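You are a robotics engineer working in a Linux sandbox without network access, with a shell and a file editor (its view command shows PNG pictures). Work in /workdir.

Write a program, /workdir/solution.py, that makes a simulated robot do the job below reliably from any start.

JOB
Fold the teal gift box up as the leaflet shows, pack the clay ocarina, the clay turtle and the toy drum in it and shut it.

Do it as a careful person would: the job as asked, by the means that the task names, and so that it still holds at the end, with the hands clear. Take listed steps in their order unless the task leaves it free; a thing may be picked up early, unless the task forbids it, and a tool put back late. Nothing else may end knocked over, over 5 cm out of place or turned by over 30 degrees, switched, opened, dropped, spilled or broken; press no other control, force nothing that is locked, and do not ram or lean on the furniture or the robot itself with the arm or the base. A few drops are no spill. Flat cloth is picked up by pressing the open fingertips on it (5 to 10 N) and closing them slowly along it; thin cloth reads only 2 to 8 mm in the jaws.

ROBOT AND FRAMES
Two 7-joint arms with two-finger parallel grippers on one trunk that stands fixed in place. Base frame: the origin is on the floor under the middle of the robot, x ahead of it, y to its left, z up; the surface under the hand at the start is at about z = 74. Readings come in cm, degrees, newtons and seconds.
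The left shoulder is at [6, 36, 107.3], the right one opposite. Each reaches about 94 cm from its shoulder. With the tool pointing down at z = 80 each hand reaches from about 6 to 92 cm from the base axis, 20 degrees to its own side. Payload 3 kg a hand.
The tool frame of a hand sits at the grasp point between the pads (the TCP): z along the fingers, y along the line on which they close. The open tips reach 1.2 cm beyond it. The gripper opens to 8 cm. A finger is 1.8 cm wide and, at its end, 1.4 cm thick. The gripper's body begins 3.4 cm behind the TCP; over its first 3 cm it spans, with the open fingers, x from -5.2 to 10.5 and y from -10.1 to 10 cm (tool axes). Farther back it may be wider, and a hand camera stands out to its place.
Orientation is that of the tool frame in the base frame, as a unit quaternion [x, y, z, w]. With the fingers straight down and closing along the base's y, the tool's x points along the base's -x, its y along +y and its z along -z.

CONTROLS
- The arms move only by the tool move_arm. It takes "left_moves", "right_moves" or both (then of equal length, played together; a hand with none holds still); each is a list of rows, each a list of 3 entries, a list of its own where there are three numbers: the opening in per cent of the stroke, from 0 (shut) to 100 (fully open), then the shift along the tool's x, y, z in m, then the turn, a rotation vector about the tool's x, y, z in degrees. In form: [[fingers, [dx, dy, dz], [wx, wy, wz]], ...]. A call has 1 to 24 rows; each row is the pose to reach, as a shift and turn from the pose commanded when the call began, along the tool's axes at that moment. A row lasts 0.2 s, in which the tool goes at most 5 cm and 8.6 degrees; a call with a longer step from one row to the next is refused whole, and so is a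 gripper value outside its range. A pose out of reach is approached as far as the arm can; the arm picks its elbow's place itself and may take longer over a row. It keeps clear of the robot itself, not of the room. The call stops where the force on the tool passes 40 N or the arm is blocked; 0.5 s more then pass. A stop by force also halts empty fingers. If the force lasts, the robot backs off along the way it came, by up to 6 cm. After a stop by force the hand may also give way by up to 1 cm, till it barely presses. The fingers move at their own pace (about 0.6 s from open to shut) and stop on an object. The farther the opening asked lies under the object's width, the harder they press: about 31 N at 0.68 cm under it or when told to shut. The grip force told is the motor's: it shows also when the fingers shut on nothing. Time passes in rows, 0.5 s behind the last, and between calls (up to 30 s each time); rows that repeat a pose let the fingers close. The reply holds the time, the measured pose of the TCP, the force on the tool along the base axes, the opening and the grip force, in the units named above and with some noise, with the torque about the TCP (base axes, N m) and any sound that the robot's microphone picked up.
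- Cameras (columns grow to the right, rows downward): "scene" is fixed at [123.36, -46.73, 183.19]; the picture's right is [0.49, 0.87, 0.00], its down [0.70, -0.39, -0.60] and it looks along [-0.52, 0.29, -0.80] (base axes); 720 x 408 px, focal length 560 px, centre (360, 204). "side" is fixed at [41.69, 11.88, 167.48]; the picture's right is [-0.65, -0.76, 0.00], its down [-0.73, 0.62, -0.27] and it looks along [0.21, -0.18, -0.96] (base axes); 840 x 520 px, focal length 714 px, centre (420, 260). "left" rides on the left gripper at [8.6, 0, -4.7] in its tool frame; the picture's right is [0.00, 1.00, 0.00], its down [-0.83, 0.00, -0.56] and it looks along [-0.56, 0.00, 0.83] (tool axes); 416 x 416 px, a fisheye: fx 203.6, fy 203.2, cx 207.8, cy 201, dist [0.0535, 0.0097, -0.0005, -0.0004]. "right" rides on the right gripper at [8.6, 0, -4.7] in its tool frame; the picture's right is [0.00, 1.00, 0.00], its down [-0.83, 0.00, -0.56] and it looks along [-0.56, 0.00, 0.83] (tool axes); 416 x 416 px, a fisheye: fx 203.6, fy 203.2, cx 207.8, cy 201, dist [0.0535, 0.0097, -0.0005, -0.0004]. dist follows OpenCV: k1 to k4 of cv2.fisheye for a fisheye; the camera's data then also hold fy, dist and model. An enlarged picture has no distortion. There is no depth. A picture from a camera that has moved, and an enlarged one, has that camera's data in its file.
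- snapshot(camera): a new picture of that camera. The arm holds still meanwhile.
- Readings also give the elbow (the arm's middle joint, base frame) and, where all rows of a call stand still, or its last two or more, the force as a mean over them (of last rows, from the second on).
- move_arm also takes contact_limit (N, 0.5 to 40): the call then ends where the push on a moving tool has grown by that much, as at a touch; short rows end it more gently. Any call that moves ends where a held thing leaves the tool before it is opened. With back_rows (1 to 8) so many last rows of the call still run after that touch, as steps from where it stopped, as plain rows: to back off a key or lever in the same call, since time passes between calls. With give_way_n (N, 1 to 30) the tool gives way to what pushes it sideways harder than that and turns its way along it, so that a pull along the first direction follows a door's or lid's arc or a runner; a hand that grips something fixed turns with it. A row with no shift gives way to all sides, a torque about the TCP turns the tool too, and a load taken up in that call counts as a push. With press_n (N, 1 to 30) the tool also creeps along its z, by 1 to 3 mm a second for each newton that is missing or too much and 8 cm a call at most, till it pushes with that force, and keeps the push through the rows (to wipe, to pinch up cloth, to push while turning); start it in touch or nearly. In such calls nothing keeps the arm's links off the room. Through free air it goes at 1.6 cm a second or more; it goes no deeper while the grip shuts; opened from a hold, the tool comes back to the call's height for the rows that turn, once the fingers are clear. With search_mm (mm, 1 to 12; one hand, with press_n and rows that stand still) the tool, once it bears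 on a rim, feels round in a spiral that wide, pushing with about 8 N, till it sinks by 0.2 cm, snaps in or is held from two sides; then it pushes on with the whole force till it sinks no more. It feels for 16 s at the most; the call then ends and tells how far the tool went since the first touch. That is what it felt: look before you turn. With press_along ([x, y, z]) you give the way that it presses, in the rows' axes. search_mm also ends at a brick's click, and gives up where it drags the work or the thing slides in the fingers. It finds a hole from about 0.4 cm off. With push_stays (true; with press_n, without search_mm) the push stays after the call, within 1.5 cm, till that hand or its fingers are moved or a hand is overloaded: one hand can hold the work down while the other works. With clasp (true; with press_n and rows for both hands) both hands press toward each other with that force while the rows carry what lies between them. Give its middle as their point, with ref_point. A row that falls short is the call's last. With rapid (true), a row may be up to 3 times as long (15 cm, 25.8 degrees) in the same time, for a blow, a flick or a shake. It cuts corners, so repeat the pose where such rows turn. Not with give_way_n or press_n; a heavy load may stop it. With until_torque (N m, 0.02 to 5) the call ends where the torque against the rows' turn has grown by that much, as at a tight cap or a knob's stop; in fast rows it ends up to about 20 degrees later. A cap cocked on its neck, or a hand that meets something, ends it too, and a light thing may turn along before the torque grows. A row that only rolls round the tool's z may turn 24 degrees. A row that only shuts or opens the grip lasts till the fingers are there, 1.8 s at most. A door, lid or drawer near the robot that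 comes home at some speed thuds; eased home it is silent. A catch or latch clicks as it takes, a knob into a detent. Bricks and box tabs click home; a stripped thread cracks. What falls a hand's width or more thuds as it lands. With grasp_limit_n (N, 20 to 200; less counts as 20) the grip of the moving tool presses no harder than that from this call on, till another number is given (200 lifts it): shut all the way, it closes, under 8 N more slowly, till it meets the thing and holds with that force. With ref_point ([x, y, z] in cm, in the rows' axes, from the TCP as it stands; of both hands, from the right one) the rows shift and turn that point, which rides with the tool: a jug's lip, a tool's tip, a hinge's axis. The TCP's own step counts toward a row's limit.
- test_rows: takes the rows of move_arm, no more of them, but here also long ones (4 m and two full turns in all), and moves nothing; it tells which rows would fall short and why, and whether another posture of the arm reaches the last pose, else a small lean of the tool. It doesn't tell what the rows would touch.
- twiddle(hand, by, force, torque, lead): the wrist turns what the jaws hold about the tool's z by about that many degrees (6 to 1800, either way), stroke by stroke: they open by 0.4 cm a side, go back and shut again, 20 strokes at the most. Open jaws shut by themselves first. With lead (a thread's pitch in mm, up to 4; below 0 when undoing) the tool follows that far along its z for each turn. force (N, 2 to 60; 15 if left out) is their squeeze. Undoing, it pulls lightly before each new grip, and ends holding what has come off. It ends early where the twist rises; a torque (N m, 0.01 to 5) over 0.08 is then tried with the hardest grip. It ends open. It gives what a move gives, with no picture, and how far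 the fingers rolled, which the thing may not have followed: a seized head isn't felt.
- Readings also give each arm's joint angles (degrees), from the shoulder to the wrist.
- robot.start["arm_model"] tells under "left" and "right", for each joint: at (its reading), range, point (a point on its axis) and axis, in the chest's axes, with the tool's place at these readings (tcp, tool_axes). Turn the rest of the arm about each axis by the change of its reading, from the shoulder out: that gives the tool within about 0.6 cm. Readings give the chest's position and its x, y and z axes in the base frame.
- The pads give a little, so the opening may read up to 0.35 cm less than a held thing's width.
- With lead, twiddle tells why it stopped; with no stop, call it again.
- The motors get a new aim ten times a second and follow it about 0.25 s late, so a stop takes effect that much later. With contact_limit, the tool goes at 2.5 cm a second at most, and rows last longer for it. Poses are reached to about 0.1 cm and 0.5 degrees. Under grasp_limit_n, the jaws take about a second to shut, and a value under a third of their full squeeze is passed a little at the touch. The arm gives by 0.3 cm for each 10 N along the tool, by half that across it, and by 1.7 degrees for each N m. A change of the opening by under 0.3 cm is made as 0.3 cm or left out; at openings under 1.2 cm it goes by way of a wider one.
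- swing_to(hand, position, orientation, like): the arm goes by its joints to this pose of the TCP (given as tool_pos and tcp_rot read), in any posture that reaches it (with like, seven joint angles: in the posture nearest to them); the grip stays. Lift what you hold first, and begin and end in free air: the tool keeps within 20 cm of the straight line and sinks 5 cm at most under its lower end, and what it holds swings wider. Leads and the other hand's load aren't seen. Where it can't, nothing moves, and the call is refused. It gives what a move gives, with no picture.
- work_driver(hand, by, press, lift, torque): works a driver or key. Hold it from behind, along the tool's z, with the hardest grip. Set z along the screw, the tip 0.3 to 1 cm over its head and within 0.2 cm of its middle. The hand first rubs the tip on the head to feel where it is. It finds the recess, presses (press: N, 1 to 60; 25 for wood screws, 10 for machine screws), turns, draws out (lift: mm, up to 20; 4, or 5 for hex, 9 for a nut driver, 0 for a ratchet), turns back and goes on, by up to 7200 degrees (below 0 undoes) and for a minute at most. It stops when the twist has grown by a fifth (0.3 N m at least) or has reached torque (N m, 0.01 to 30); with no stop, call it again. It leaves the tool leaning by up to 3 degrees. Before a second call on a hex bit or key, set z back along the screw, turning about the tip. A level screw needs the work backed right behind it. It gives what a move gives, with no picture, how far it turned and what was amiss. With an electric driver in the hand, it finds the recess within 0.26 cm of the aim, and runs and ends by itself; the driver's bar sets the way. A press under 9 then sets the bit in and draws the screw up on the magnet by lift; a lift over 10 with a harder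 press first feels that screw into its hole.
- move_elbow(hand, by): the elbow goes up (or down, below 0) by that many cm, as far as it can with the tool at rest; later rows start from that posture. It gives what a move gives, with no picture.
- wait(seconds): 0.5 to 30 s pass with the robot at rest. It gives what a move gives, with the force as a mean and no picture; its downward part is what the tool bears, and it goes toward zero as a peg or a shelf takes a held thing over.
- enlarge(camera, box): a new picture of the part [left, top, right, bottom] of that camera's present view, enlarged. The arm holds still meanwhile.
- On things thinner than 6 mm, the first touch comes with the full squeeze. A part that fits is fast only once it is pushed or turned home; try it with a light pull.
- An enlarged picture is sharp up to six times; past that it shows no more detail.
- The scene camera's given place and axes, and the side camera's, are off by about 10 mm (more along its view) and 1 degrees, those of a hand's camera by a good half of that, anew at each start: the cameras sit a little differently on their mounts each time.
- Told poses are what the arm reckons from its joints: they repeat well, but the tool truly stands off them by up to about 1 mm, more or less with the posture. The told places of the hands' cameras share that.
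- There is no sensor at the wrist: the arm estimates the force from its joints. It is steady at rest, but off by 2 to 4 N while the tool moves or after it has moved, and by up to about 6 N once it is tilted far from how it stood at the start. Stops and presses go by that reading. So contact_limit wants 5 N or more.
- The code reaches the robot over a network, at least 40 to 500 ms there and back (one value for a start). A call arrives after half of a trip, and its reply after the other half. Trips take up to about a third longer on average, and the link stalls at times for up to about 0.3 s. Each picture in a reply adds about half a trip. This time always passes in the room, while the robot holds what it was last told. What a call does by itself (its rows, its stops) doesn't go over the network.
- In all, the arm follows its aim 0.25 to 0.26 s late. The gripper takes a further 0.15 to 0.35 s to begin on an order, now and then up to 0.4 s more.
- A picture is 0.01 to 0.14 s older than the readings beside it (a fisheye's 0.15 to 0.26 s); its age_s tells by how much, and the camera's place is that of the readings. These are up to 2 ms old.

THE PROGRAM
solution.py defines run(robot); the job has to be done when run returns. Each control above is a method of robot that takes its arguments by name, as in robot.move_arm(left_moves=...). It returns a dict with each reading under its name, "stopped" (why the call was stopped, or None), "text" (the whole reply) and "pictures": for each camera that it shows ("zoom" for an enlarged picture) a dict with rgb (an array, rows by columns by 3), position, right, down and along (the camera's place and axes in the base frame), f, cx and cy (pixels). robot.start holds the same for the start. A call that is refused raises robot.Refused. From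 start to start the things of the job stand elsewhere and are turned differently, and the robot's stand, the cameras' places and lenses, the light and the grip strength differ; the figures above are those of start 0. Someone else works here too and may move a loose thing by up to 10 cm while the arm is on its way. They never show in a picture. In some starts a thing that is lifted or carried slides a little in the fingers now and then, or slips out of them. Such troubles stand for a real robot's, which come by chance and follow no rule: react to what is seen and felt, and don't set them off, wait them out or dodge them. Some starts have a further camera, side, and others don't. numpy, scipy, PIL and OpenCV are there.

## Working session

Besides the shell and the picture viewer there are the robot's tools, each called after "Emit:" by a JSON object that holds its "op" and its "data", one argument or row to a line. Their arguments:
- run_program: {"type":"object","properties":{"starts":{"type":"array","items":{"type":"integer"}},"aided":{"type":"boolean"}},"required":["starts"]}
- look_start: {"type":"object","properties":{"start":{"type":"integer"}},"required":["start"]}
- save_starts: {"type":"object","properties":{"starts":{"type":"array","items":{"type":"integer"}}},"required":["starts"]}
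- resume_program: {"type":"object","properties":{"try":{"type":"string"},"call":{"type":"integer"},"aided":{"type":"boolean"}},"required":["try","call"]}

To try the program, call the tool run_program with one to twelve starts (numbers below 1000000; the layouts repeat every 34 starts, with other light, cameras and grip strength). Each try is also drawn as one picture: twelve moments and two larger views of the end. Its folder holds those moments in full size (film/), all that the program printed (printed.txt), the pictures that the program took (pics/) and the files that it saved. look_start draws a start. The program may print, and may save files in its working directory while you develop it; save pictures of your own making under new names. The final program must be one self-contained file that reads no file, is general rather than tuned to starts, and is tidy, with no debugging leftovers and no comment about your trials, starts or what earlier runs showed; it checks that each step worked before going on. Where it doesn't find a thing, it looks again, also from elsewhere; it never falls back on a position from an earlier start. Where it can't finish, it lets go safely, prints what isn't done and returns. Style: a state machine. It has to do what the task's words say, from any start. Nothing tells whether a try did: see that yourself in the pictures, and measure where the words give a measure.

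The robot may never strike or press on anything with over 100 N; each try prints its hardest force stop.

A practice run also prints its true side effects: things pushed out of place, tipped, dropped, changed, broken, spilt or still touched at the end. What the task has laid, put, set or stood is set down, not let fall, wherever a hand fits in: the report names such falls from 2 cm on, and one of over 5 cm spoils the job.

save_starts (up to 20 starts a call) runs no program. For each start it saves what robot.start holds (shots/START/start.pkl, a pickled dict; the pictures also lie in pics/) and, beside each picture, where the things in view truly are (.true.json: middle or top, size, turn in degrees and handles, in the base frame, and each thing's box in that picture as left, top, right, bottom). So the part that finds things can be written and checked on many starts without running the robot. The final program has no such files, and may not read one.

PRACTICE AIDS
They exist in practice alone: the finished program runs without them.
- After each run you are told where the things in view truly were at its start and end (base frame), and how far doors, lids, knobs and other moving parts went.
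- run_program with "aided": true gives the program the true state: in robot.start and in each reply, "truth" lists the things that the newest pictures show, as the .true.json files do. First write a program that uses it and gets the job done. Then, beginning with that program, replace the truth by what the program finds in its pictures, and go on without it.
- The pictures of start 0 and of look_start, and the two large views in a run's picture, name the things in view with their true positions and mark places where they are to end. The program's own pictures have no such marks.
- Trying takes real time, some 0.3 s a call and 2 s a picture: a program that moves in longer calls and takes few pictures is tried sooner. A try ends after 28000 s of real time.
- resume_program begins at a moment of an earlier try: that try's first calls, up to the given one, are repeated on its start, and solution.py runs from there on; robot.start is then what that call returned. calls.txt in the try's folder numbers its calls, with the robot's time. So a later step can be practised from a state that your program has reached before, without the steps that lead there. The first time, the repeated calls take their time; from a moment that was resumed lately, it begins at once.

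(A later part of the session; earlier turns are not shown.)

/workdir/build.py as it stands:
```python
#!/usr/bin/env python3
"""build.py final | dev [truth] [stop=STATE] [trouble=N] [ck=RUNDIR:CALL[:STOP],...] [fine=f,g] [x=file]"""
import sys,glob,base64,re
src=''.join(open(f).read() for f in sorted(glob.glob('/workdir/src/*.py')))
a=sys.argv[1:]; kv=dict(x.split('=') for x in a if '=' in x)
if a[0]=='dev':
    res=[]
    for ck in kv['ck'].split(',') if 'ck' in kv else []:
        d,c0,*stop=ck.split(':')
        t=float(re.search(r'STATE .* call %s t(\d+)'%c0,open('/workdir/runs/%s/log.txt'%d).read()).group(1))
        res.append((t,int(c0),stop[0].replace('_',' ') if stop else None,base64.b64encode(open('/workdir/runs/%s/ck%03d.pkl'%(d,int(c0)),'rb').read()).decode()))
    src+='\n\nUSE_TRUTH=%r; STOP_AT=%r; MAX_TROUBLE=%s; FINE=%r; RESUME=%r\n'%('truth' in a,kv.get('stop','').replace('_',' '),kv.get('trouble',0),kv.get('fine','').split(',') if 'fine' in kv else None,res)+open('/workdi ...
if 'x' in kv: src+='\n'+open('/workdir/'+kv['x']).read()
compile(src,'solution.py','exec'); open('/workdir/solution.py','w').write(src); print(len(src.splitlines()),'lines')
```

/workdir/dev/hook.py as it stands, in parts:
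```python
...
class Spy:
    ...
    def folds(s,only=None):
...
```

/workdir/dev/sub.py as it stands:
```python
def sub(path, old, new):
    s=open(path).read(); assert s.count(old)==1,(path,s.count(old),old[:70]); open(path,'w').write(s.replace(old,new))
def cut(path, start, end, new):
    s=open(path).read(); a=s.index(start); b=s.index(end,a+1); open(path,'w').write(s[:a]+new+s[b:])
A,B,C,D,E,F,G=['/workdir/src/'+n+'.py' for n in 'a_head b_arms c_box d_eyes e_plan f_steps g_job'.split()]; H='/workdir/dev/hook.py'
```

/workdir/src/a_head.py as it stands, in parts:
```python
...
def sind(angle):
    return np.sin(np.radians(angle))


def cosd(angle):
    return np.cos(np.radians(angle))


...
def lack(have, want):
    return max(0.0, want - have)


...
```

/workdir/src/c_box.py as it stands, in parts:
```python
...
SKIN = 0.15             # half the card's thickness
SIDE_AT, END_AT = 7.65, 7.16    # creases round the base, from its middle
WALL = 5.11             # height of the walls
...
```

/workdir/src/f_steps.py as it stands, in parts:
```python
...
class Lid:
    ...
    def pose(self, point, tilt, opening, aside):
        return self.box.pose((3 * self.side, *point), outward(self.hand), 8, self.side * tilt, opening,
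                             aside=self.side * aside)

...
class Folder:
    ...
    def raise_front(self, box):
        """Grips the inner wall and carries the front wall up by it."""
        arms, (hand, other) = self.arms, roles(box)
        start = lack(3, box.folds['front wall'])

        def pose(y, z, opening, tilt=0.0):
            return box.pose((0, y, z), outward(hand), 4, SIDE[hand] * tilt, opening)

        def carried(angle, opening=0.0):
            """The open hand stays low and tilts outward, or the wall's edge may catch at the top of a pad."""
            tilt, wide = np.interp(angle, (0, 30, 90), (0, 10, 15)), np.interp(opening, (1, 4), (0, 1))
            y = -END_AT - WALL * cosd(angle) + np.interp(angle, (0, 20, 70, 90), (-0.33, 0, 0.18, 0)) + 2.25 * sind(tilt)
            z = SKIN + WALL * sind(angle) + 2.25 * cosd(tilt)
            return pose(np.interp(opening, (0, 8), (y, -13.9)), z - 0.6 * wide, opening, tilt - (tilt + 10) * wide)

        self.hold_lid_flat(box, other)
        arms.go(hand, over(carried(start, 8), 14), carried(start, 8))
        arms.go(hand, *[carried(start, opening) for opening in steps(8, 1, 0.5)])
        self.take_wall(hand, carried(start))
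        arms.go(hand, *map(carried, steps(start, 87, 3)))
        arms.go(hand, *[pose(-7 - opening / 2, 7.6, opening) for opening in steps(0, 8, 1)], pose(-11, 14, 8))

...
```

View /tmp/ends.png

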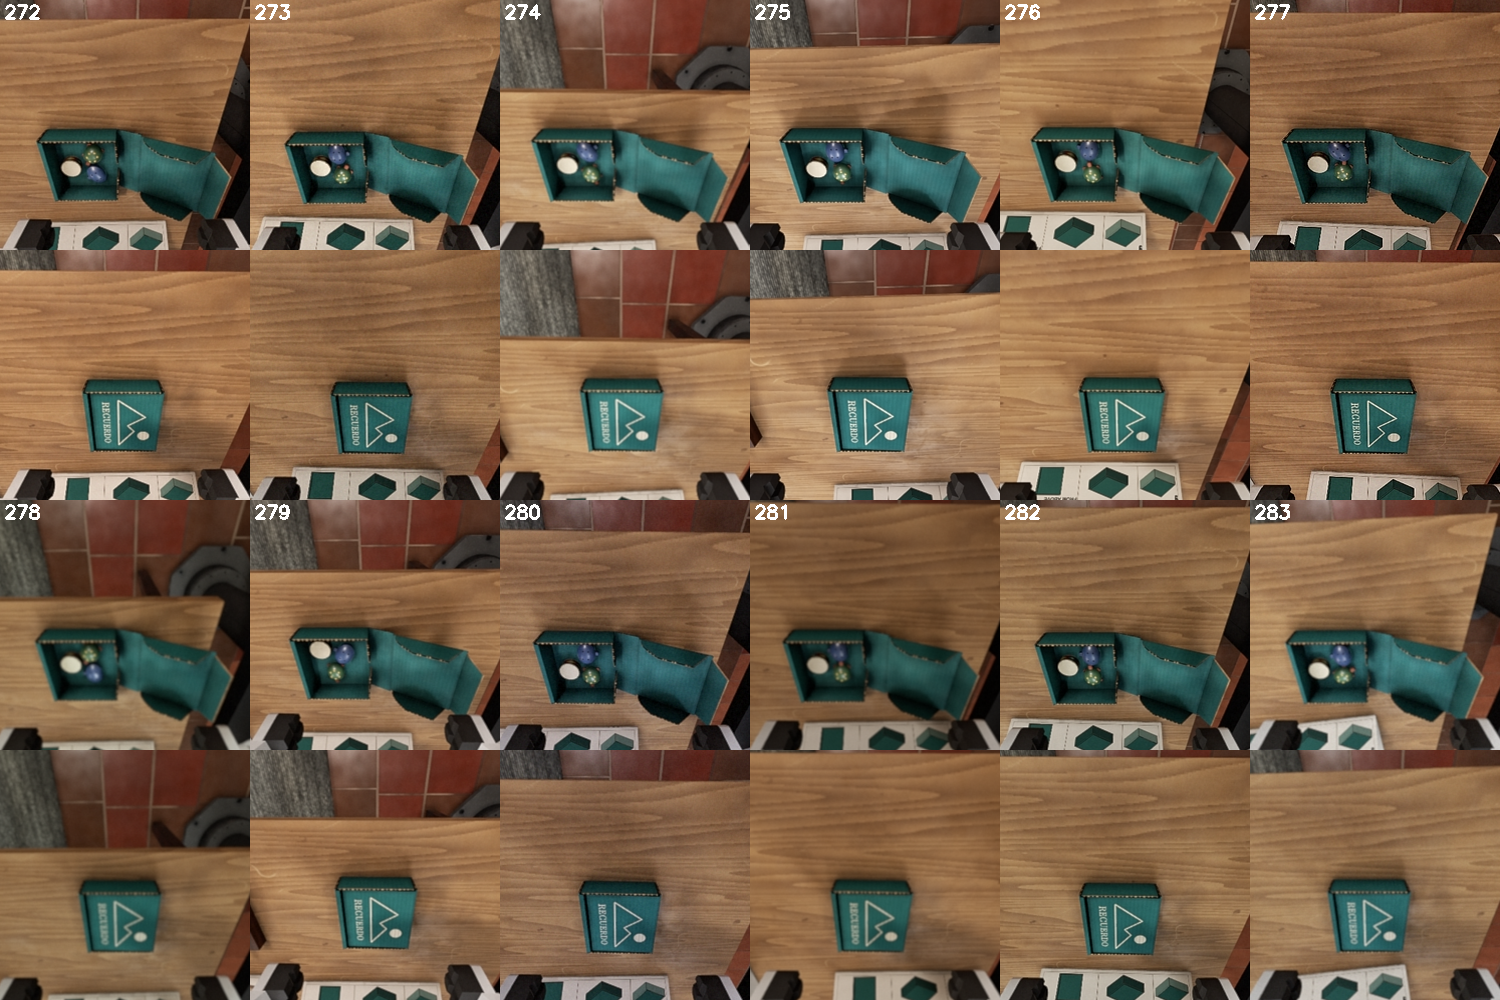

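```bash
cd /workdir && cat dev/adopt.py; for s in 277 279; do grep enlarge runs/133_start$s/calls.txt | awk '{printf "%s ",$1}'; echo; done; ./build.py dev stop=back_wall
```

```text
"""adopt.py RUN CALL STATE [k=v..] : makes a checkpoint for a run of the final build from its pictures"""
from v1 import *
import json,glob,os,re
from PIL import Image
raw=pickle.load(open(sorted(glob.glob('/workdir/runs/079_start55/look*.pkl'))[0],'rb'))['views'][0]
REL=np.c_[raw['picture']['right'],raw['picture']['down'],raw['picture']['along']].T@raw['axes']
def views(run,call,mounts=None):
    out=[]
    for h,n in zip(HANDS,(call-1,call)):
        e=[int(l.split()[0]) for l in open('/workdir/runs/%s/calls.txt'%run) if 'enlarge' in l]; f=sorted(glob.glob('/workdir/runs/%s/pics/*_zoom.png'%run))[e.index(n)]
        p=json.load(open(f[:-3]+'json')); p['rgb']=np.array(Image.open(f).convert('RGB'))
        v=View(h,p,np.c_[p['right'],p['down'],p['along']]@REL); out.append(v)
        if mounts: v.mount(mounts[h])
    return out
def pairs(run):
    c=[l.split() for l in open('/workdir/runs/%s/calls.txt'%run)]; e=[int(l[0]) for l in c if l[-1]=='enlarge']
    return [n for n in e if n-1 in e],{int(l[0]):float(l[1]) for l in c}
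def survey(run):
    P,_=pairs(run); V=sum((views(run,n) for n in P[:3]),[])
    box,mounts=calibrate(V,min(search_box(V[:2],{}),key=lambda b:misfit(V[:2],b))); desk=Desk(V,box)
    return box,mounts,desk,{n:find_toy(V,k,desk,box) for n,k in KINDS.items()}
if __name__=='__main__':
    run,call,state=sys.argv[1],int(sys.argv[2]),sys.argv[3].replace('_',' ')
    box,mounts,desk,toys=survey(run); V=views(run,call,mounts)
    folds={**TRAY,'back wall':25,'flap':48,'left wing':93,'right wing':93}
    for a in sys.argv[4:]: k,v=a.split('='); folds[k.replace('_',' ')]=float(v)
    b=min((fit_box(V,x,TOP) for x in search_box(V,folds)),key=lambda b:misfit(V,b))
    toys.update({n:t for n,k in KINDS.items() for t in [find_toy(V,k,desk,b)] if t})
    print(b.stand,'%.3f'%misfit(V,b),{k:round(b.folds[k]) for k in TOP},{n:b.local(t.place)[:2] for n,t in toys.items()})
    pickle.dump(dict(state=state,mounts=mounts,loose=TOP,stand=b.stand,folds=b.folds,toys={n:tuple(t) for n,t in toys.items()},desk=desk.__dict__,clicks=1),open('/workdir/runs/%s/ck%03d.pkl'%(run,call),'wb'))
    open('/workdir/runs/%s/log.txt'%run,'a').write('STATE %s call %d t%.0f\n'%(state,call,pairs(run)[1][call]))
4 5 7 8 10 11 19 20 44 45 68 69 86 87 104 105 124 125 138 139 152 153 166 167 180 181 189 190 203 204 223 224 232 233 260 261 281 282 313 314 345 346 351 364 365 370 383 384 388 399 400 408 409 421 435 436 
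4 5 7 8 10 11 19 20 42 43 66 67 85 86 104 105 125 126 139 140 153 154 162 163 176 177 190 191 204 205 225 226 236 237 265 266 286 287 322 323 344 345 378 379 384 396 397 402 411 412 417 429 430 435 447 448 459 460 466 467 473 474 478 492 493 501 502 514 528 529 
1849 lines
```

Emit:
{"op": "run_program", "data": {
  "starts": [277,279,272,278],
  "aided": true
}}

```text
start 277: the program ran to its end; ended at 554 s after 264 calls; force stops 0; side effects: none; picture: runs/134_start277/film.png
truly, at the start (base frame, cm): teal gift box middle [57.1, -8.1, 74.1], turned 101.0 degrees; clay ocarina middle [66.0, 7.6, 75.1], turned -22.0 degrees; teal gift box inside top [56.9, -8.1, 74.3], turned 101.0 degrees; clay turtle middle [41.1, 6.7, 75.1], turned 118.0 degrees; toy drum middle [49.4, 7.4, 75.1], turned -159.0 degrees; leaflet middle [53.9, 23.8, 87.3], turned -4.0 degrees; teal gift box left side middle [59.0, -18.1, 74.1], turned to -0.0 degrees (shut 90.0, open 0.0); teal gift box left back ear middle [49.6, -20.0, 74.1], turned to 0.0 degrees (shut 90.0, open 0.0); teal gift box right side middle [55.1, 1.9, 74.1], turned to -0.0 degrees (shut 90.0, open 0.0); teal gift box left front ear middle [68.6, -16.2, 74.1], turned to -0.0 degrees (shut 90.0, open 0.0); teal gift box right front ear middle [64.7, 3.8, 74.1], turned to -0.0 degrees (shut 90.0, open 0.0); teal gift box left lid wing middle [40.0, -20.8, 74.1], turned to 0.0 degrees (shut 90.0, open 0.0); teal gift box back wall middle [47.5, -10.0, 74.1], turned to -0.0 degrees (shut 90.0, open 0.0); teal gift box right back ear middle [45.6, 0.0, 74.1], turned to 0.0 degrees (shut 90.0, open 0.0); teal gift box front wall middle [66.6, -6.2, 74.1], turned to -0.0 degrees (shut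 90.0, open 0.0); teal gift box lid middle [38.5, -11.8, 74.1], turned to 0.0 degrees (shut 90.0, open 0.0)
truly, at the end (base frame, cm): teal gift box middle [51.0, -12.7, 74.2], turned 87.0 degrees; clay ocarina middle [66.0, 7.6, 75.1], turned -22.0 degrees; teal gift box inside top [50.8, -12.7, 74.3], turned 87.0 degrees; clay turtle middle [41.1, 6.7, 75.1], turned 118.0 degrees; toy drum middle [49.4, 7.4, 75.1], turned -159.0 degrees; teal gift box right back ear middle [43.9, -7.5, 76.6], turned to 78.7 degrees (shut 90.0, open 0.0); teal gift box left back ear middle [43.7, -17.0, 76.6], turned to 85.2 degrees (shut 90.0, open 0.0); teal gift box right side middle [51.4, -5.1, 76.7], turned to 91.5 degrees (shut 90.0, open 0.0); teal gift box left side middle [50.6, -20.2, 76.7], turned to 91.5 degrees (shut 90.0, open 0.0); teal gift box right lid wing middle [32.3, -2.6, 74.2], turned to 0.1 degrees (shut 90.0, open 0.0); teal gift box left lid wing middle [31.3, -20.8, 74.2], turned to 0.0 degrees (shut 90.0, open 0.0); teal gift box back wall middle [41.3, -12.2, 74.2], turned to 0.0 degrees (shut 90.0, open 0.0); leaflet middle [53.9, 23.8, 87.3], turned -4.0 degrees; teal gift box lid middle [32.1, -11.7, 74.2], turned to -0.0 degrees (shut 90.0, open 0.0); teal gift box wall top middle [57.9, -13.0, 79.3], turned to 84.3 degrees (shut 90.0, open 0.0); teal gift box right front ear middle [58.1, -8.4, 76.6], turned to 89.6 degrees (shut 90.0, open 0.0)
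truly, parts that move: teal gift box left side turns from 90 (shut) to 0 (open) degrees: -0 at the start, -0 to 151.4 on the way, 91.5 at the end; teal gift box left back ear turns from 90 (shut) to 0 (open) degrees: 0 at the start, -43.4 to 163.8 on the way, 85.2 at the end; teal gift box right side turns from 90 (shut) to 0 (open) degrees: -0 at the start, -0 to 151.2 on the way, 91.5 at the end; teal gift box left front ear turns from 90 (shut) to 0 (open) degrees: -0 at the start, -43.5 to 160.3 on the way, 89.6 at the end; teal gift box right front ear turns from 90 (shut) to 0 (open) degrees: -0 at the start, -42.7 to 160.1 on the way, 89.6 at the end; teal gift box left lid wing turns from 90 (shut) to 0 (open) degrees: 0 at the start, 0 to 0 on the way, 0 at the end; teal gift box back wall turns from 90 (shut) to 0 (open) degrees: -0 at the start, -0.3 to 5.1 on the way, 0 at the end; teal gift box right back ear turns from 90 (shut) to 0 (open) degrees: 0 at the start, -42.7 to 162.7 on the way, 78.7 at the end
Trouble with front wall: the right hand did not get hold of the card
Trouble with front wall: the right hand did not get hold of the card
Trouble with front wall: the right hand did not get hold of the card
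Trouble with front wall: the right hand did not get hold of the card
Trouble with front wall: the right hand did not get hold of the card
Trouble with front wall: the right hand did not get hold of the card
Trouble with front wall: the right hand did not get hold of the card
The box is folded, packed and shut.

start 279: the program ran to its end; ended at 596 s after 274 calls; force stops 0; side effects: none; picture: runs/134_start279/film.png
truly, at the start (base frame, cm): teal gift box middle [64.8, -2.4, 74.1], turned 94.0 degrees; clay ocarina middle [75.9, 15.2, 75.1], turned -32.0 degrees; teal gift box inside top [64.6, -2.4, 74.3], turned 94.0 degrees; clay turtle middle [62.1, 17.4, 75.1], turned 91.0 degrees; toy drum middle [46.2, 12.8, 75.1], turned 102.0 degrees; leaflet middle [61.4, 37.6, 87.3], turned 0.0 degrees; teal gift box left back ear middle [55.8, -13.2, 74.1], turned to 0.0 degrees (shut 90.0, open 0.0); teal gift box left lid wing middle [46.2, -12.8, 74.1], turned to 0.0 degrees (shut 90.0, open 0.0); teal gift box left side middle [65.5, -12.6, 74.1], turned to -0.0 degrees (shut 90.0, open 0.0); teal gift box lid middle [45.9, -3.7, 74.1], turned to 0.0 degrees (shut 90.0, open 0.0); teal gift box back wall middle [55.0, -3.0, 74.1], turned to -0.0 degrees (shut 90.0, open 0.0); teal gift box lid flap middle [37.2, -4.3, 74.1], turned to 0.0 degrees (shut 90.0, open 0.0); teal gift box right back ear middle [54.4, 7.1, 74.1], turned to 0.0 degrees (shut 90.0, open 0.0); teal gift box right side middle [64.0, 7.8, 74.1], turned to -0.0 degrees (shut 90.0, open 0.0); teal gift box left front ear middle [75.2, -11.9, 74.1], turned to -0.0 degrees (shut 90.0, open 0.0); teal gift box right lid wing middle [44.9, 5.4, 74.1], turned to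 0.0 degrees (shut 90.0, open 0.0)
truly, at the end (base frame, cm): teal gift box middle [48.0, -7.7, 74.2], turned 90.0 degrees; clay ocarina middle [75.9, 15.2, 75.1], turned -32.0 degrees; teal gift box inside top [47.8, -7.7, 74.3], turned 90.0 degrees; clay turtle middle [62.1, 17.4, 75.1], turned 91.0 degrees; toy drum middle [46.2, 12.8, 75.1], turned 102.0 degrees; teal gift box right back ear middle [41.0, -1.9, 77.5], turned to 85.9 degrees (shut 90.0, open 0.0); teal gift box right lid wing middle [28.8, 1.5, 74.2], turned to 0.2 degrees (shut 90.0, open 0.0); teal gift box inner wall middle [62.7, -7.7, 76.3], turned to 3.5 degrees (shut 90.0, open 0.0); teal gift box back wall middle [38.3, -7.7, 74.2], turned to 0.0 degrees (shut 90.0, open 0.0); teal gift box left front ear middle [55.1, -12.8, 77.1], turned to 84.2 degrees (shut 90.0, open 0.0); teal gift box lid middle [29.1, -7.7, 74.2], turned to -0.1 degrees (shut 90.0, open 0.0); teal gift box left back ear middle [40.9, -12.8, 77.0], turned to 84.6 degrees (shut 90.0, open 0.0); teal gift box right side middle [48.0, 0.8, 76.6], turned to 71.0 degrees (shut 90.0, open 0.0); teal gift box right front ear middle [55.1, -1.9, 77.5], turned to 84.8 degrees (shut 90.0, open 0.0); teal gift box wall top middle [60.5, -7.7, 74.4], turned to 38.1 degrees (shut 90.0, open 0.0); teal gift box front wall middle [57.7, -7.7, 74.2], turned to 0.4 degrees (shut 90.0, open 0.0)
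truly, parts that move: teal gift box left back ear turns from 90 (shut) to 0 (open) degrees: 0 at the start, -48.8 to 161.4 on the way, 84.6 at the end; teal gift box left lid wing turns from 90 (shut) to 0 (open) degrees: 0 at the start, 0 to 0 on the way, 0 at the end; teal gift box left side turns from 90 (shut) to 0 (open) degrees: -0 at the start, -4.8 to 152.9 on the way, 82.6 at the end; teal gift box lid turns from 90 (shut) to 0 (open) degrees: 0 at the start, -0.2 to 5.6 on the way, -0.1 at the end; teal gift box back wall turns from 90 (shut) to 0 (open) degrees: -0 at the start, -0.6 to 5.1 on the way, 0 at the end; teal gift box lid flap turns from 90 (shut) to 0 (open) degrees: 0 at the start, 0 to 0.1 on the way, 0.1 at the end; teal gift box right back ear turns from 90 (shut) to 0 (open) degrees: 0 at the start, -40.1 to 164.8 on the way, 85.9 at the end; teal gift box right side turns from 90 (shut) to 0 (open) degrees: -0 at the start, -0 to 150.5 on the way, 71 at the end
Trouble with front wall: the right hand did not get hold of the card
Trouble with front wall: the right hand did not get hold of the card
Trouble with front wall: the right hand did not get hold of the card
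Trouble with front wall: the right hand did not get hold of the card
Trouble with front wall: the right hand did not get hold of the card
Trouble with front wall: the right hand did not get hold of the card
Trouble with front wall: the right hand did not get hold of the card
Trouble with front wall: the right hand did not get hold of the card
Trouble with front wall: the right hand did not get hold of the card
Not done: front wall, inner wall, tabs, back wall, wings, pack, shut

start 272: the program ran to its end; ended at 425 s after 183 calls; force stops 0; side effects: none; picture: runs/134_start272/film.png
truly, at the start (base frame, cm): teal gift box middle [58.2, -15.0, 74.1], turned -91.0 degrees; clay ocarina middle [72.7, 8.8, 75.1], turned -10.0 degrees; teal gift box inside top [58.4, -15.0, 74.3], turned -91.0 degrees; clay turtle middle [60.0, 6.8, 75.1], turned 84.0 degrees; toy drum middle [53.0, 8.3, 75.1], turned 108.0 degrees; leaflet middle [56.7, 23.9, 87.3], turned 1.0 degrees; teal gift box right front ear middle [48.3, -25.0, 74.1], turned to -0.0 degrees (shut 90.0, open 0.0); teal gift box right side middle [58.0, -25.2, 74.1], turned to -0.0 degrees (shut 90.0, open 0.0); teal gift box front wall middle [48.5, -14.8, 74.1], turned to -0.0 degrees (shut 90.0, open 0.0); teal gift box wall top middle [45.6, -14.7, 74.1], turned to -0.0 degrees (shut 90.0, open 0.0); teal gift box inner wall middle [42.8, -14.7, 74.1], turned to 0.0 degrees (shut 90.0, open 0.0); teal gift box right back ear middle [67.7, -25.4, 74.1], turned to 0.0 degrees (shut 90.0, open 0.0); teal gift box left front ear middle [48.7, -4.6, 74.1], turned to -0.0 degrees (shut 90.0, open 0.0); teal gift box back wall middle [68.0, -15.3, 74.1], turned to -0.0 degrees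 (shut 90.0, open 0.0); teal gift box left side middle [58.5, -4.8, 74.1], turned to -0.0 degrees (shut 90.0, open 0.0); teal gift box left back ear middle [68.2, -5.1, 74.1], turned to 0.0 degrees (shut 90.0, open 0.0)
truly, at the end (base frame, cm): teal gift box middle [46.9, -17.5, 74.2], turned -94.0 degrees; clay ocarina middle [72.7, 8.8, 75.1], turned -10.0 degrees; teal gift box inside top [47.1, -17.5, 74.3], turned -94.0 degrees; clay turtle middle [60.0, 6.8, 75.1], turned 84.0 degrees; toy drum middle [53.0, 8.3, 75.1], turned 108.0 degrees; teal gift box right back ear middle [53.5, -22.8, 76.7], turned to 87.4 degrees (shut 90.0, open 0.0); teal gift box left back ear middle [54.4, -13.3, 76.6], turned to 82.9 degrees (shut 90.0, open 0.0); teal gift box right side middle [46.4, -25.2, 76.7], turned to 89.1 degrees (shut 90.0, open 0.0); teal gift box left side middle [47.5, -10.0, 76.7], turned to 91.5 degrees (shut 90.0, open 0.0); teal gift box right lid wing middle [65.5, -27.9, 74.2], turned to 0.1 degrees (shut 90.0, open 0.0); teal gift box left lid wing middle [66.7, -9.7, 74.2], turned to 0.0 degrees (shut 90.0, open 0.0); teal gift box back wall middle [56.6, -18.2, 74.2], turned to 0.0 degrees (shut 90.0, open 0.0); teal gift box lid middle [65.8, -18.8, 74.2], turned to -0.0 degrees (shut 90.0, open 0.0); teal gift box wall top middle [40.1, -17.1, 79.3], turned to 86.7 degrees (shut 90.0, open 0.0); teal gift box right front ear middle [39.8, -21.8, 76.7], turned to 89.6 degrees (shut 90.0, open 0.0); leaflet middle [56.7, 23.9, 87.3], turned 1.0 degrees
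truly, parts that move: teal gift box right front ear turns from 90 (shut) to 0 (open) degrees: -0 at the start, -49.7 to 162.7 on the way, 89.6 at the end; teal gift box right side turns from 90 (shut) to 0 (open) degrees: -0 at the start, -0 to 153.2 on the way, 89.1 at the end; teal gift box front wall turns from 90 (shut) to 0 (open) degrees: -0 at the start, -0 to 90.6 on the way, 89.4 at the end; teal gift box wall top turns from 90 (shut) to 0 (open) degrees: -0 at the start, -0 to 97.8 on the way, 86.7 at the end; teal gift box inner wall turns from 90 (shut) to 0 (open) degrees: 0 at the start, -4.6 to 110 on the way, 92.4 at the end; teal gift box right back ear turns from 90 (shut) to 0 (open) degrees: 0 at the start, -49.7 to 165.1 on the way, 87.4 at the end; teal gift box left front ear turns from 90 (shut) to 0 (open) degrees: -0 at the start, -46.9 to 164.6 on the way, 89.6 at the end; teal gift box back wall turns from 90 (shut) to 0 (open) degrees: -0 at the start, -0.4 to 3.8 on the way, 0 at the end
Trouble with inner wall: the right hand slipped off the ears
The box is folded, packed and shut.

start 278: the program ran to its end; ended at 465 s after 208 calls; force stops 0; side effects: none; picture: runs/134_start278/film.png
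truly, at the start (base frame, cm): teal gift box middle [51.8, -1.6, 74.1], turned -114.0 degrees; clay ocarina middle [69.7, 21.8, 75.1], turned -45.0 degrees; teal gift box inside top [52.0, -1.7, 74.3], turned -114.0 degrees; clay turtle middle [70.3, 11.7, 75.1], turned -14.0 degrees; toy drum middle [61.8, 17.7, 75.1], turned 70.0 degrees; teal gift box right back ear middle [56.4, -14.9, 74.1], turned to 0.0 degrees (shut 90.0, open 0.0); teal gift box right lid wing middle [65.6, -17.8, 74.1], turned to 0.0 degrees (shut 90.0, open 0.0); teal gift box back wall middle [60.7, -5.6, 74.1], turned to -0.0 degrees (shut 90.0, open 0.0); teal gift box lid middle [69.1, -9.4, 74.1], turned to 0.0 degrees (shut 90.0, open 0.0); teal gift box right side middle [47.6, -10.9, 74.1], turned to -0.0 degrees (shut 90.0, open 0.0); leaflet middle [58.5, 37.2, 87.3], turned 2.0 degrees; teal gift box lid flap middle [77.0, -13.0, 74.1], turned to 0.0 degrees (shut 90.0, open 0.0); teal gift box left lid wing middle [73.1, -1.2, 74.1], turned to 0.0 degrees (shut 90.0, open 0.0); teal gift box left back ear middle [64.8, 3.7, 74.1], turned to 0.0 degrees (shut 90.0, open 0.0); teal gift box right front ear middle [38.7, -6.9, 74.1], turned to -0.0 degrees (shut 90.0, open 0.0); teal gift box left side middle [56.0, 7.7, 74.1], turned to -0.0 degrees (shut 90.0, open 0.0)
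truly, at the end (base frame, cm): teal gift box middle [52.3, -7.1, 74.2], turned -93.0 degrees; clay ocarina middle [69.7, 21.8, 75.1], turned -45.0 degrees; teal gift box inside top [52.5, -7.1, 74.3], turned -93.0 degrees; clay turtle middle [70.3, 11.7, 75.1], turned -14.0 degrees; toy drum middle [61.8, 17.7, 75.1], turned 70.0 degrees; teal gift box left back ear middle [59.7, -2.8, 76.6], turned to 84.7 degrees (shut 90.0, open 0.0); teal gift box right back ear middle [59.0, -12.2, 76.6], turned to 87.4 degrees (shut 90.0, open 0.0); teal gift box left side middle [52.8, 0.5, 76.7], turned to 91.5 degrees (shut 90.0, open 0.0); teal gift box right side middle [51.9, -14.7, 76.7], turned to 91.5 degrees (shut 90.0, open 0.0); teal gift box left lid wing middle [72.1, 0.9, 74.2], turned to 0.3 degrees (shut 90.0, open 0.0); teal gift box right lid wing middle [71.0, -17.3, 74.2], turned to 0.1 degrees (shut 90.0, open 0.0); teal gift box back wall middle [62.0, -7.7, 74.2], turned to 0.0 degrees (shut 90.0, open 0.0); teal gift box lid middle [71.2, -8.2, 74.2], turned to -0.0 degrees (shut 90.0, open 0.0); teal gift box wall top middle [45.5, -6.7, 79.3], turned to 82.8 degrees (shut 90.0, open 0.0); teal gift box left front ear middle [45.8, -2.0, 76.6], turned to 89.6 degrees (shut 90.0, open 0.0); teal gift box right front ear middle [45.2, -11.3, 76.6], turned to 89.6 degrees (shut 90.0, open 0.0)
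truly, parts that move: teal gift box right back ear turns from 90 (shut) to 0 (open) degrees: 0 at the start, -45 to 165.4 on the way, 87.4 at the end; teal gift box right lid wing turns from 90 (shut) to 0 (open) degrees: 0 at the start, 0 to 0.1 on the way, 0.1 at the end; teal gift box back wall turns from 90 (shut) to 0 (open) degrees: -0 at the start, -0.5 to 4.7 on the way, 0 at the end; teal gift box lid turns from 90 (shut) to 0 (open) degrees: 0 at the start, -0.2 to 5.2 on the way, -0 at the end; teal gift box right side turns from 90 (shut) to 0 (open) degrees: -0 at the start, -8.5 to 151.8 on the way, 91.5 at the end; teal gift box lid flap turns from 90 (shut) to 0 (open) degrees: 0 at the start, 0 to 0.1 on the way, 0.1 at the end; teal gift box left lid wing turns from 90 (shut) to 0 (open) degrees: 0 at the start, 0 to 0.3 on the way, 0.3 at the end; teal gift box left back ear turns from 90 (shut) to 0 (open) degrees: 0 at the start, -49.6 to 164.8 on the way, 84.7 at the end
Trouble with front wall: the left hand did not get hold of the card
Trouble with front wall: the left hand did not get hold of the card
The box is folded, packed and shut.
```

```bash
cd /workdir && cat > /tmp/lg.sh <<'E'
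#!/bin/bash
# lg.sh RUN 'from pattern' nlines
sed 's/ q \[.*\] \[[^]]*\]//; s/\/send//' /workdir/runs/$1/log.txt | grep -v "resync\|views_from\|swing\|rise \|TOYS\|FULL" | awk -v p="$2" '$0~p{f=1} f' | head -${3:-40} | cut -c1-200
E
chmod +x /tmp/lg.sh; /tmp/lg.sh 134_start279 'STATE front wall' 48; echo; /tmp/lg.sh 134_start277 'STATE front wall' 36
```

```text
STATE front wall call 110 t237
  111 t241 hold_lid_flat  L(2.88 16.61 13.95|-1 -1 1|0.0) 
  112 t244 hold  L(2.88 16.55 1.18|-1 -0 1|0.0) 
  113 t245 touch*  L(2.92 16.47 0.61|1 -1 1|0.0) 
  114 t247 press  L(2.93 16.47 0.35|5 -0 22|0.0) 
  115 t249 curl_front  R(0.05 -19.70 13.95|1 -0 2|1.0) 
  116 t252 lift_edge  R(0.05 -20.09 1.54|1 0 -0|0.0) 
  117 t254 touch  R(0.08 -19.91 0.33|0 -1 2|0.0) 
  118 t257 touch*  R(0.07 -19.83 0.01|1 0 1|0.0) 
  119 t258 lift_edge  R(-0.01 -19.77 0.03|1 1 -0|0.0) 
  120 t260 touch*  R(0.01 -19.06 0.05|0 -3 1|0.0) 
  121 t261 lift_edge  R(0.00 -19.02 0.10|0 -7 2|0.0) 
  122 t266 lift_edge  R(-0.06 -16.46 4.39|2 -5 4|0.0) wt=43 iw=16
  123 t268 lift_edge  R(0.00 -19.94 1.89|0 3 1|0.0) wt=18 iw=3
  124 t269 curl_front  R(-0.02 -18.83 0.29|1 0 0|0.0) 
  125 t274 curl_front  R(0.01 -13.16 4.57|1 -1 2|0.0) fw=3 wt=80 iw=14
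  126 t276 curl_front  R(-0.04 -17.53 2.93|1 0 0|0.0) wt=38 iw=4
LOOK 131 (54.9 -8.1 87.3) mis 0.041 cpu 0.3 err -0.16 0.09 0.3 ls=73/71 rs=83/82 fw=2/1 wt=29/38 iw=12/4
STATE front wall call 131 t283
  132 t287 hold_lid_flat  L(2.81 16.66 14.00|1 -0 -0|0.0) 
  133 t290 hold  L(2.79 16.63 1.27|1 -1 2|0.0) 
  134 t292 touch*  L(2.83 16.62 0.59|1 -1 4|0.0) 
  135 t293 press  L(2.83 16.60 0.34|5 3 22|0.0) 
  136 t298 raise_front  R(0.24 -13.70 1.82|0 0 -0|8.0) 
  137 t302 raise_front  R(0.00 -12.81 2.47|1 -4 -0|1.1) box -0.2 0.1 t4 bw=3 fw=5 wt=52
  138 t303 grip  R(-0.02 -12.77 2.46|3 -5 -0|0.9) box -0.2 0.1 t3 wt=55
## Trouble with front wall: the right hand did not get hold of the card
  139 t305 free  R(-0.02 -12.75 2.51|0 -1 0|1.9) box -0.2 0.1 t4 fw=4 wt=51
  140 t306 free  R(-0.02 -12.57 5.35|1 -1 -2|1.9) box -0.2 0.3 t10 l=5 bw=5 wt=44
  141 t308 free  L(2.82 16.63 2.44|2 -1 2|0.0) box -0.2 0.8 t9 
LOOK 145 (53.4 -9.0 85.6) mis 0.041 cpu 0.3 err -0.15 0.04 0.6 ls=73/71 rs=84/82 fw=2/-1 wt=24/38 iw=14/3
STATE front wall call 145 t313
  146 t317 stand_aside  L(44.33 8.45 35.01|0 -2 -0|8.0) 
  147 t322 slide  R(-7.81 0.18 3.13|0 0 -1|3.5) 
  148 t325 grip  R(-7.79 0.18 3.15|1 0 0|0.3) 
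  149 t328 slide  R(-6.63 -2.50 3.14|2 1 0|0.3) box 1.3 -1.9 t0 
  150 t329 slide  R(-6.87 -2.67 3.15|2 0 -0|3.0) box 1.3 -1.9 t0 
LOOK 154 (55.5 -7.6 90.5) mis 0.039 cpu 0.1 err -0.15 0.12 0.5 ls=73/71 rs=84/83 fw=1/0 wt=25/38 iw=16/3
STATE front wall call 154 t334
  155 t338 hold_lid_flat  L(2.97 16.77 14.00|-1 -2 1|0.0) 
  156 t341 hold  L(2.80 16.49 1.22|-1 -1 2|0.0) 
  157 t343 touch*  L(2.71 16.47 0.60|-1 -1 2|0.0) 
  158 t344 press  L(2.71 16.47 0.36|3 0 22|0.0) 
  159 t348 raise_front  R(0.36 -13.62 1.78|1 1 2|8.0) 
  160 t353 raise_front  R(-0.05 -12.80 2.43|1 -1 -0|1.0) box -0.2 0.1 t3 bw=2 fw=5 wt=54 iw=6
  161 t354 grip  R(-0.05 -12.71 2.51|3 -4 -0|0.8) box -0.2 0.1 t3 
## Trouble with front wall: the right hand did not get hold of the card
  162 t356 free  R(-0.06 -12.68 2.53|2 -1 -1|1.8) box -0.2 0.1 t4 fw=4 wt=51 iw=5

STATE front wall call 103 t215
  104 t218 hold_lid_flat  L(2.79 16.45 14.06|1 -1 1|0.0) 
  105 t221 hold  L(2.74 16.47 1.26|0 -1 2|0.0) 
  106 t222 touch*  L(2.74 16.43 0.62|-0 0 3|0.0) 
  107 t224 press  L(2.72 16.44 0.38|6 5 23|0.0) 
  108 t226 curl_front  R(-0.07 -19.91 13.90|-0 -2 0|1.0) 
  109 t229 lift_edge  R(-0.12 -20.03 1.44|-0 -3 1|0.0) 
  110 t231 touch  R(-0.15 -19.90 0.22|1 -1 -1|0.0) 
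  111 t233 touch*  R(-0.06 -19.85 -0.04|-1 -1 1|0.0) 
  112 t234 lift_edge  R(-0.06 -19.74 0.02|-0 -0 1|0.0) 
  113 t236 touch*  R(-0.09 -19.04 0.00|1 -3 0|0.0) 
  114 t237 lift_edge  R(-0.09 -19.02 -0.01|0 -8 -0|0.0) 
  115 t241 lift_edge  R(-0.11 -16.47 4.38|-2 -5 3|0.0) wt=44 iw=15
  116 t243 lift_edge  R(0.00 -20.02 1.85|-1 -1 0|0.0) wt=18 iw=2
  117 t244 curl_front  R(-0.02 -18.77 0.23|-1 -0 -2|0.0) 
  118 t250 curl_front  R(0.02 -13.04 4.56|-2 -4 2|0.0) fw=3 wt=82 iw=14
  119 t251 curl_front  R(0.05 -17.46 3.03|-1 -2 -0|0.0) fw=0 wt=40 iw=3
LOOK 123 (56.9 -13.3 89.0) mis 0.042 cpu 0.3 err 0.02 0.07 -0.0 ls=74/72 rs=85/82 fw=1/0 wt=33/39 iw=11/3
STATE front wall call 123 t256
  124 t261 hold_lid_flat  L(2.80 16.40 14.13|-0 -0 0|0.0) 
  125 t263 hold  L(2.80 16.37 1.34|1 -1 1|0.0) 
  126 t265 touch*  L(2.79 16.35 0.67|-0 -1 2|0.0) 
  127 t266 press  L(2.79 16.39 0.38|5 4 22|0.0) 
  128 t270 raise_front  R(0.12 -13.82 1.76|-0 -2 1|8.0) 
  129 t274 raise_front  R(0.09 -12.76 2.41|-1 -1 -1|0.9) box 0.0 0.1 t3 bw=2 fw=5 wt=56 iw=6
  130 t275 grip  R(0.10 -12.68 2.45|-1 -4 -1|0.7) box 0.0 0.1 t3 wt=59
## Trouble with front wall: the right hand did not get hold of the card
  131 t277 free  R(0.07 -12.58 2.40|-1 -1 -0|1.8) box 0.0 0.2 t3 wt=53
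  132 t278 free  R(0.02 -12.58 5.42|0 -3 -0|1.7) box 0.0 0.3 t10 bw=5 l=5 wt=45
  133 t279 free  L(2.81 16.38 2.44|-1 -0 -2|0.0) box 0.0 0.7 t9 
LOOK 137 (55.5 -14.2 87.1) mis 0.042 cpu 0.3 err 0.02 0.10 0.1 ls=73/72 rs=85/81 fw=0/-1 wt=31/39 iw=11/3
STATE front wall call 137 t284
  138 t288 hold_lid_flat  L(2.86 16.56 14.07|-1 -0 2|0.0) 
  139 t290 hold  L(2.81 16.56 1.31|-1 -0 1|0.0) 
  140 t292 touch*  L(2.75 16.47 0.60|-1 -1 2|0.0) 
  141 t293 press  L(2.74 16.49 0.38|5 3 21|0.0) 
```

```bash
cd /workdir && /tmp/lg.sh 134_start272 'raise_front' 44; echo; grep -h -A3 "raise_front" runs/12[2-5]*/log.txt | sed 's/ q \[.*\] \[[^]]*\]//; s/\/send//' | grep "raise_front\|grip" | head -20 | cut -c1-170; grep STATE runs/126_start247/log.txt runs/126_start268/log.txt runs/134_start278/log.txt | grep -i "front\|inner"
```

```text
  133 t307 raise_front  L(0.04 -13.85 1.83|2 -2 2|8.0) 
  134 t311 raise_front  L(0.04 -12.81 2.44|1 -3 -1|1.1) box 0.1 -0.0 t2 fw=6 wt=62 iw=5
  135 t312 grip  L(0.01 -12.42 2.46|1 1 -1|0.3) box 0.1 -0.0 t1 wt=71 iw=10
  136 t318 raise_front  L(0.01 -8.27 7.22|2 -6 -1|0.3) box 0.1 0.1 t4 fw=69 wt=34 iw=-2 bw=4
  137 t320 raise_front  L(0.02 -6.99 7.47|1 -6 1|0.3) box 0.1 0.1 t4 fw=83 wt=23 iw=-5
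  138 t323 raise_front  L(0.08 -11.01 14.02|0 -4 -0|8.0) fw=40 wt=34 iw=-0 bw=-0
LOOK 142 (47.5 -18.9 266.9) mis 0.028 cpu 0.3 err 0.08 -0.18 -0.1 ls=78/74 rs=84/82 fw=39/40 wt=35/34 iw=-1/-0
STATE front wall call 142 t328
STATE inner wall call 142 t328
  143 t332 tuck_front  L(3.07 -18.04 14.24|2 -0 -0|4.6) 
  144 t336 hold_ears  R(0.03 6.81 6.76|0 1 0|8.0) 
  145 t338 touch*  R(0.02 6.86 6.18|0 0 0|8.0) 
  146 t344 press  R(0.22 6.99 4.37|2 -1 11|5.0) box 1.7 -0.5 t1 rs=86 rbe=94 ls=92 lbe=80
  147 t345 press  R(0.24 6.97 4.26|1 -1 16|5.0) box 1.7 -0.5 t1 
## Trouble with inner wall: the right hand slipped off the ears
  148 t347 free  L(3.10 -18.05 17.33|1 -2 0|4.6) box 1.7 -0.5 t1 
  149 t348 free  R(0.11 6.83 6.67|1 1 -1|5.0) box 1.7 -0.6 t0 rs=82 rbe=87 ls=83
LOOK 153 (47.2 -17.3 266.0) mis 0.027 cpu 0.3 err 0.10 -0.16 -0.0 ls=88/83 rs=85/82 fw=39/39 wt=35/34 iw=-2/-0 lbe=95/81 rbe=111/87
STATE inner wall call 153 t353
  154 t357 tuck_front  L(3.13 -18.02 14.28|2 -3 -1|4.6) 
  155 t361 hold_ears  R(-0.07 6.86 6.65|0 -0 1|7.8) 
  156 t363 touch*  R(-0.03 6.87 5.51|-0 -1 0|8.0) box 0.6 -0.2 t0 ls=88
  157 t369 press  R(0.15 6.99 4.97|3 -0 13|5.1) rs=88 rbe=90 ls=92 lbe=77
  158 t370 press  R(0.16 7.02 4.95|2 0 15|5.1) box -0.1 -0.2 t1 
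  159 t372 tuck_front  L(3.09 -18.06 7.27|1 -1 -1|4.6) box -0.1 -0.2 t1 
  160 t378 tuck_front  L(3.06 -6.60 5.94|2 -6 2|4.6) rfe=90 fw=90 wt=71 iw=14
  161 t382 tuck_front  L(3.01 -6.32 1.43|1 0 5|4.3) wt=98 iw=49
  162 t385 seat_tabs  L(3.05 -6.84 1.35|4 -2 4|2.1) box -0.1 -0.6 t1 wt=88 iw=76 lbe=73
  163 t387 grip  L(2.96 -7.19 1.24|3 -10 4|0.9) box -0.2 -0.3 t1 wt=70 iw=110 lbe=75
  164 t389 seat_tabs  L(3.00 -7.14 1.26|0 -8 1|0.9) box -0.2 -0.3 t1 
  165 t391 touch*  L(2.97 -7.13 1.11|0 -2 -0|0.9) 
  166 t393 press  L(2.91 -7.15 0.97|8 -8 19|0.9) 
  167 t395 press  L(2.89 -7.10 0.95|8 -8 16|2.0) iw=106
  168 t397 grip  L(2.91 -7.14 0.94|5 -12 11|0.9) 
  169 t399 seat_tabs  L(2.90 -7.12 0.94|5 -10 12|0.9) 
  170 t400 touch*  L(2.92 -7.13 0.96|0 -0 -1|0.9) 
  171 t402 press  L(2.90 -7.10 0.94|11 -9 30|0.9) 
  172 t405 press  L(2.87 -6.99 0.95|11 -9 25|1.9) iw=105
  173 t406 grip  L(2.87 -7.06 0.94|5 -9 21|0.9) 
  174 t409 seat_tabs  L(2.90 -7.06 0.95|1 1 -0|0.9) 
  175 t410 touch*  L(2.91 -7.06 0.92|-0 -4 1|0.9) wt=77 iw=103
  176 t412 press  L(2.86 -7.06 0.86|8 -14 30|1.0) wt=81 iw=99 heard: click, click
  177 t414 press  L(2.90 -6.92 0.79|4 -8 17|2.0) wt=86 iw=93
  178 t418 tuck_front  L(3.18 -12.53 11.15|0 -2 -0|4.6) box -0.2 -0.2 t1 

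  138 t317 raise_front  L(-0.05 -13.93 2.18|1 -0 1|8.0) 
  139 t321 raise_front  L(-0.00 -12.90 2.42|-1 -3 0|0.9) fw=6 wt=61 iw=7
  140 t323 grip  L(-0.04 -12.36 2.50|-2 4 1|0.3) box 0.0 0.1 t1 wt=69 iw=14
  141 t329 raise_front  L(-0.01 -8.20 7.17|1 -3 2|0.3) box 0.0 0.1 t2 fw=70 wt=33 iw=-1
  142 t330 raise_front  L(-0.03 -6.98 7.43|0 -3 0|0.3) box 0.0 0.1 t2 fw=83 wt=23 iw=-3
  143 t334 raise_front  L(-0.06 -10.99 13.92|-2 -0 -1|8.0) bw=-0 fw=39 wt=33 iw=1
  155 t343 raise_front  R(0.13 -13.73 2.17|-1 -2 1|8.0) 
  156 t348 raise_front  R(0.10 -12.58 2.33|-0 -4 -1|1.0) fw=5 wt=64 iw=8
  157 t350 grip  R(0.14 -12.32 2.31|0 -2 1|0.3) wt=71 iw=13
  158 t355 raise_front  R(0.08 -7.90 7.17|1 -5 -0|0.3) box -0.2 0.1 t1 fw=74 wt=29 iw=-1
  159 t357 raise_front  R(0.08 -6.66 7.41|0 -6 1|0.3) box -0.2 0.1 t2 rfe=89 fw=87 lfe=88 wt=20 iw=-3
  160 t360 raise_front  R(0.11 -10.79 13.97|-1 -2 -2|8.0) fw=41 lfe=85 wt=36 iw=3
  144 t291 raise_front  L(-0.20 -13.79 2.14|2 1 0|8.0) 
  145 t296 raise_front  L(-0.20 -12.70 2.33|-0 -1 -0|1.0) box -0.1 0.3 t0 fw=5 wt=63 iw=8
  146 t297 grip  L(-0.18 -12.26 2.44|-1 3 0|0.3) box -0.1 0.3 t0 wt=70 iw=13
  147 t302 raise_front  L(-0.17 -8.12 7.14|2 -3 -1|0.3) box -0.1 0.3 t2 fw=69 wt=34 iw=-0
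  148 t304 raise_front  L(-0.19 -6.84 7.41|1 -2 0|0.3) box -0.0 0.4 t2 fw=83 wt=24 lfe=87 iw=-3
  149 t307 raise_front  L(-0.09 -10.90 13.94|0 -0 -1|8.0) box -0.0 0.3 t0 fw=38 wt=38 lfe=84 iw=2
  132 t303 raise_front  R(-0.01 -14.04 2.26|-0 0 1|8.0) 
  133 t307 raise_front  R(-0.02 -13.60 3.70|-2 -9 19|1.1) wt=65 iw=10
runs/126_start247/log.txt:STATE front wall call 128 t263
runs/126_start247/log.txt:STATE front wall call 142 t297
runs/126_start247/log.txt:STATE inner wall call 158 t337
runs/126_start247/log.txt:STATE inner wall call 174 t377
runs/126_start247/log.txt:STATE inner wall call 190 t415
runs/126_start247/log.txt:STATE inner wall call 206 t452
runs/126_start247/log.txt:STATE inner wall call 222 t492
runs/126_start247/log.txt:STATE inner wall call 239 t531
runs/126_start247/log.txt:STATE inner wall call 256 t572
runs/126_start247/log.txt:STATE inner wall call 273 t612
runs/126_start268/log.txt:STATE front wall call 140 t312
runs/126_start268/log.txt:STATE front wall call 154 t348
runs/126_start268/log.txt:STATE inner wall call 174 t396
runs/126_start268/log.txt:STATE inner wall call 194 t443
runs/126_start268/log.txt:STATE inner wall call 215 t491
runs/126_start268/log.txt:STATE inner wall call 236 t540
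runs/126_start268/log.txt:STATE inner wall call 257 t588
runs/126_start268/log.txt:STATE inner wall call 278 t635
runs/126_start268/log.txt:STATE inner wall call 299 t684
runs/134_start278/log.txt:STATE front wall call 119 t260
runs/134_start278/log.txt:STATE front wall call 141 t309
runs/134_start278/log.txt:STATE front wall call 156 t341
runs/134_start278/log.txt:STATE front wall call 171 t372
runs/134_start278/log.txt:STATE front wall call 186 t411
runs/134_start278/log.txt:STATE inner wall call 186 t411
runs/134_start278/log.txt:STATE inner wall call 208 t464
```

```bash
cd /workdir && cat dev/x12.py && PYTHONPATH=dev python3 - <<'E'
from sub import *
sub(F,'''            """The open hand stays low and tilts outward, or the wall's edge may catch at the top of a pad."""
            tilt, wide = np.interp(angle, (0, 30, 90), (0, 10, 15)), np.interp(opening, (1, 4), (0, 1))
            y = -END_AT - WALL * cosd(angle) + np.interp(angle, (0, 20, 70, 90), (-0.33, 0, 0.18, 0)) + 2.25 * sind(tilt)
            z = SKIN + WALL * sind(angle) + 2.25 * cosd(tilt)
            return pose(np.interp(opening, (0, 8), (y, -13.9)), z - 0.6 * wide, opening, tilt - (tilt + 10) * wide)
''','''            """The hand shuts low and tilted outward, or the wall's edge may catch at the top of a pad."""
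            tilt = np.interp(angle, (start, start + 27, 90), (-13, 10, 15))
            y = -END_AT - WALL * cosd(angle) + np.interp(angle, (0, 20, 70, 90), (-0.2, 0, 0.18, 0)) + pinch * sind(tilt)
            z = SKIN + WALL * sind(angle) + pinch * cosd(tilt)
            return pose(np.interp(opening, (0, 8), (y, -13.9)), z, opening, tilt)
''')
sub(F,"start = lack(3, box.folds['front wall'])\n","start, pinch = lack(3, box.folds['front wall']), 1.75\n")
E
./build.py dev ck=134_start279:131,134_start277:123,134_start278:141,126_start247:142,126_start268:154,126_start247:158 x=dev/x12.py; grep -h "STATE front" runs/134_start272/log.txt
```

```text
_fw=Job.front_wall
def fw(self):
    r=_fw(self); return 'done' if r=='front wall' else r
Job.front_wall=fw
1854 lines
STATE front wall call 105 t241
STATE front wall call 128 t291
STATE front wall call 142 t328
```

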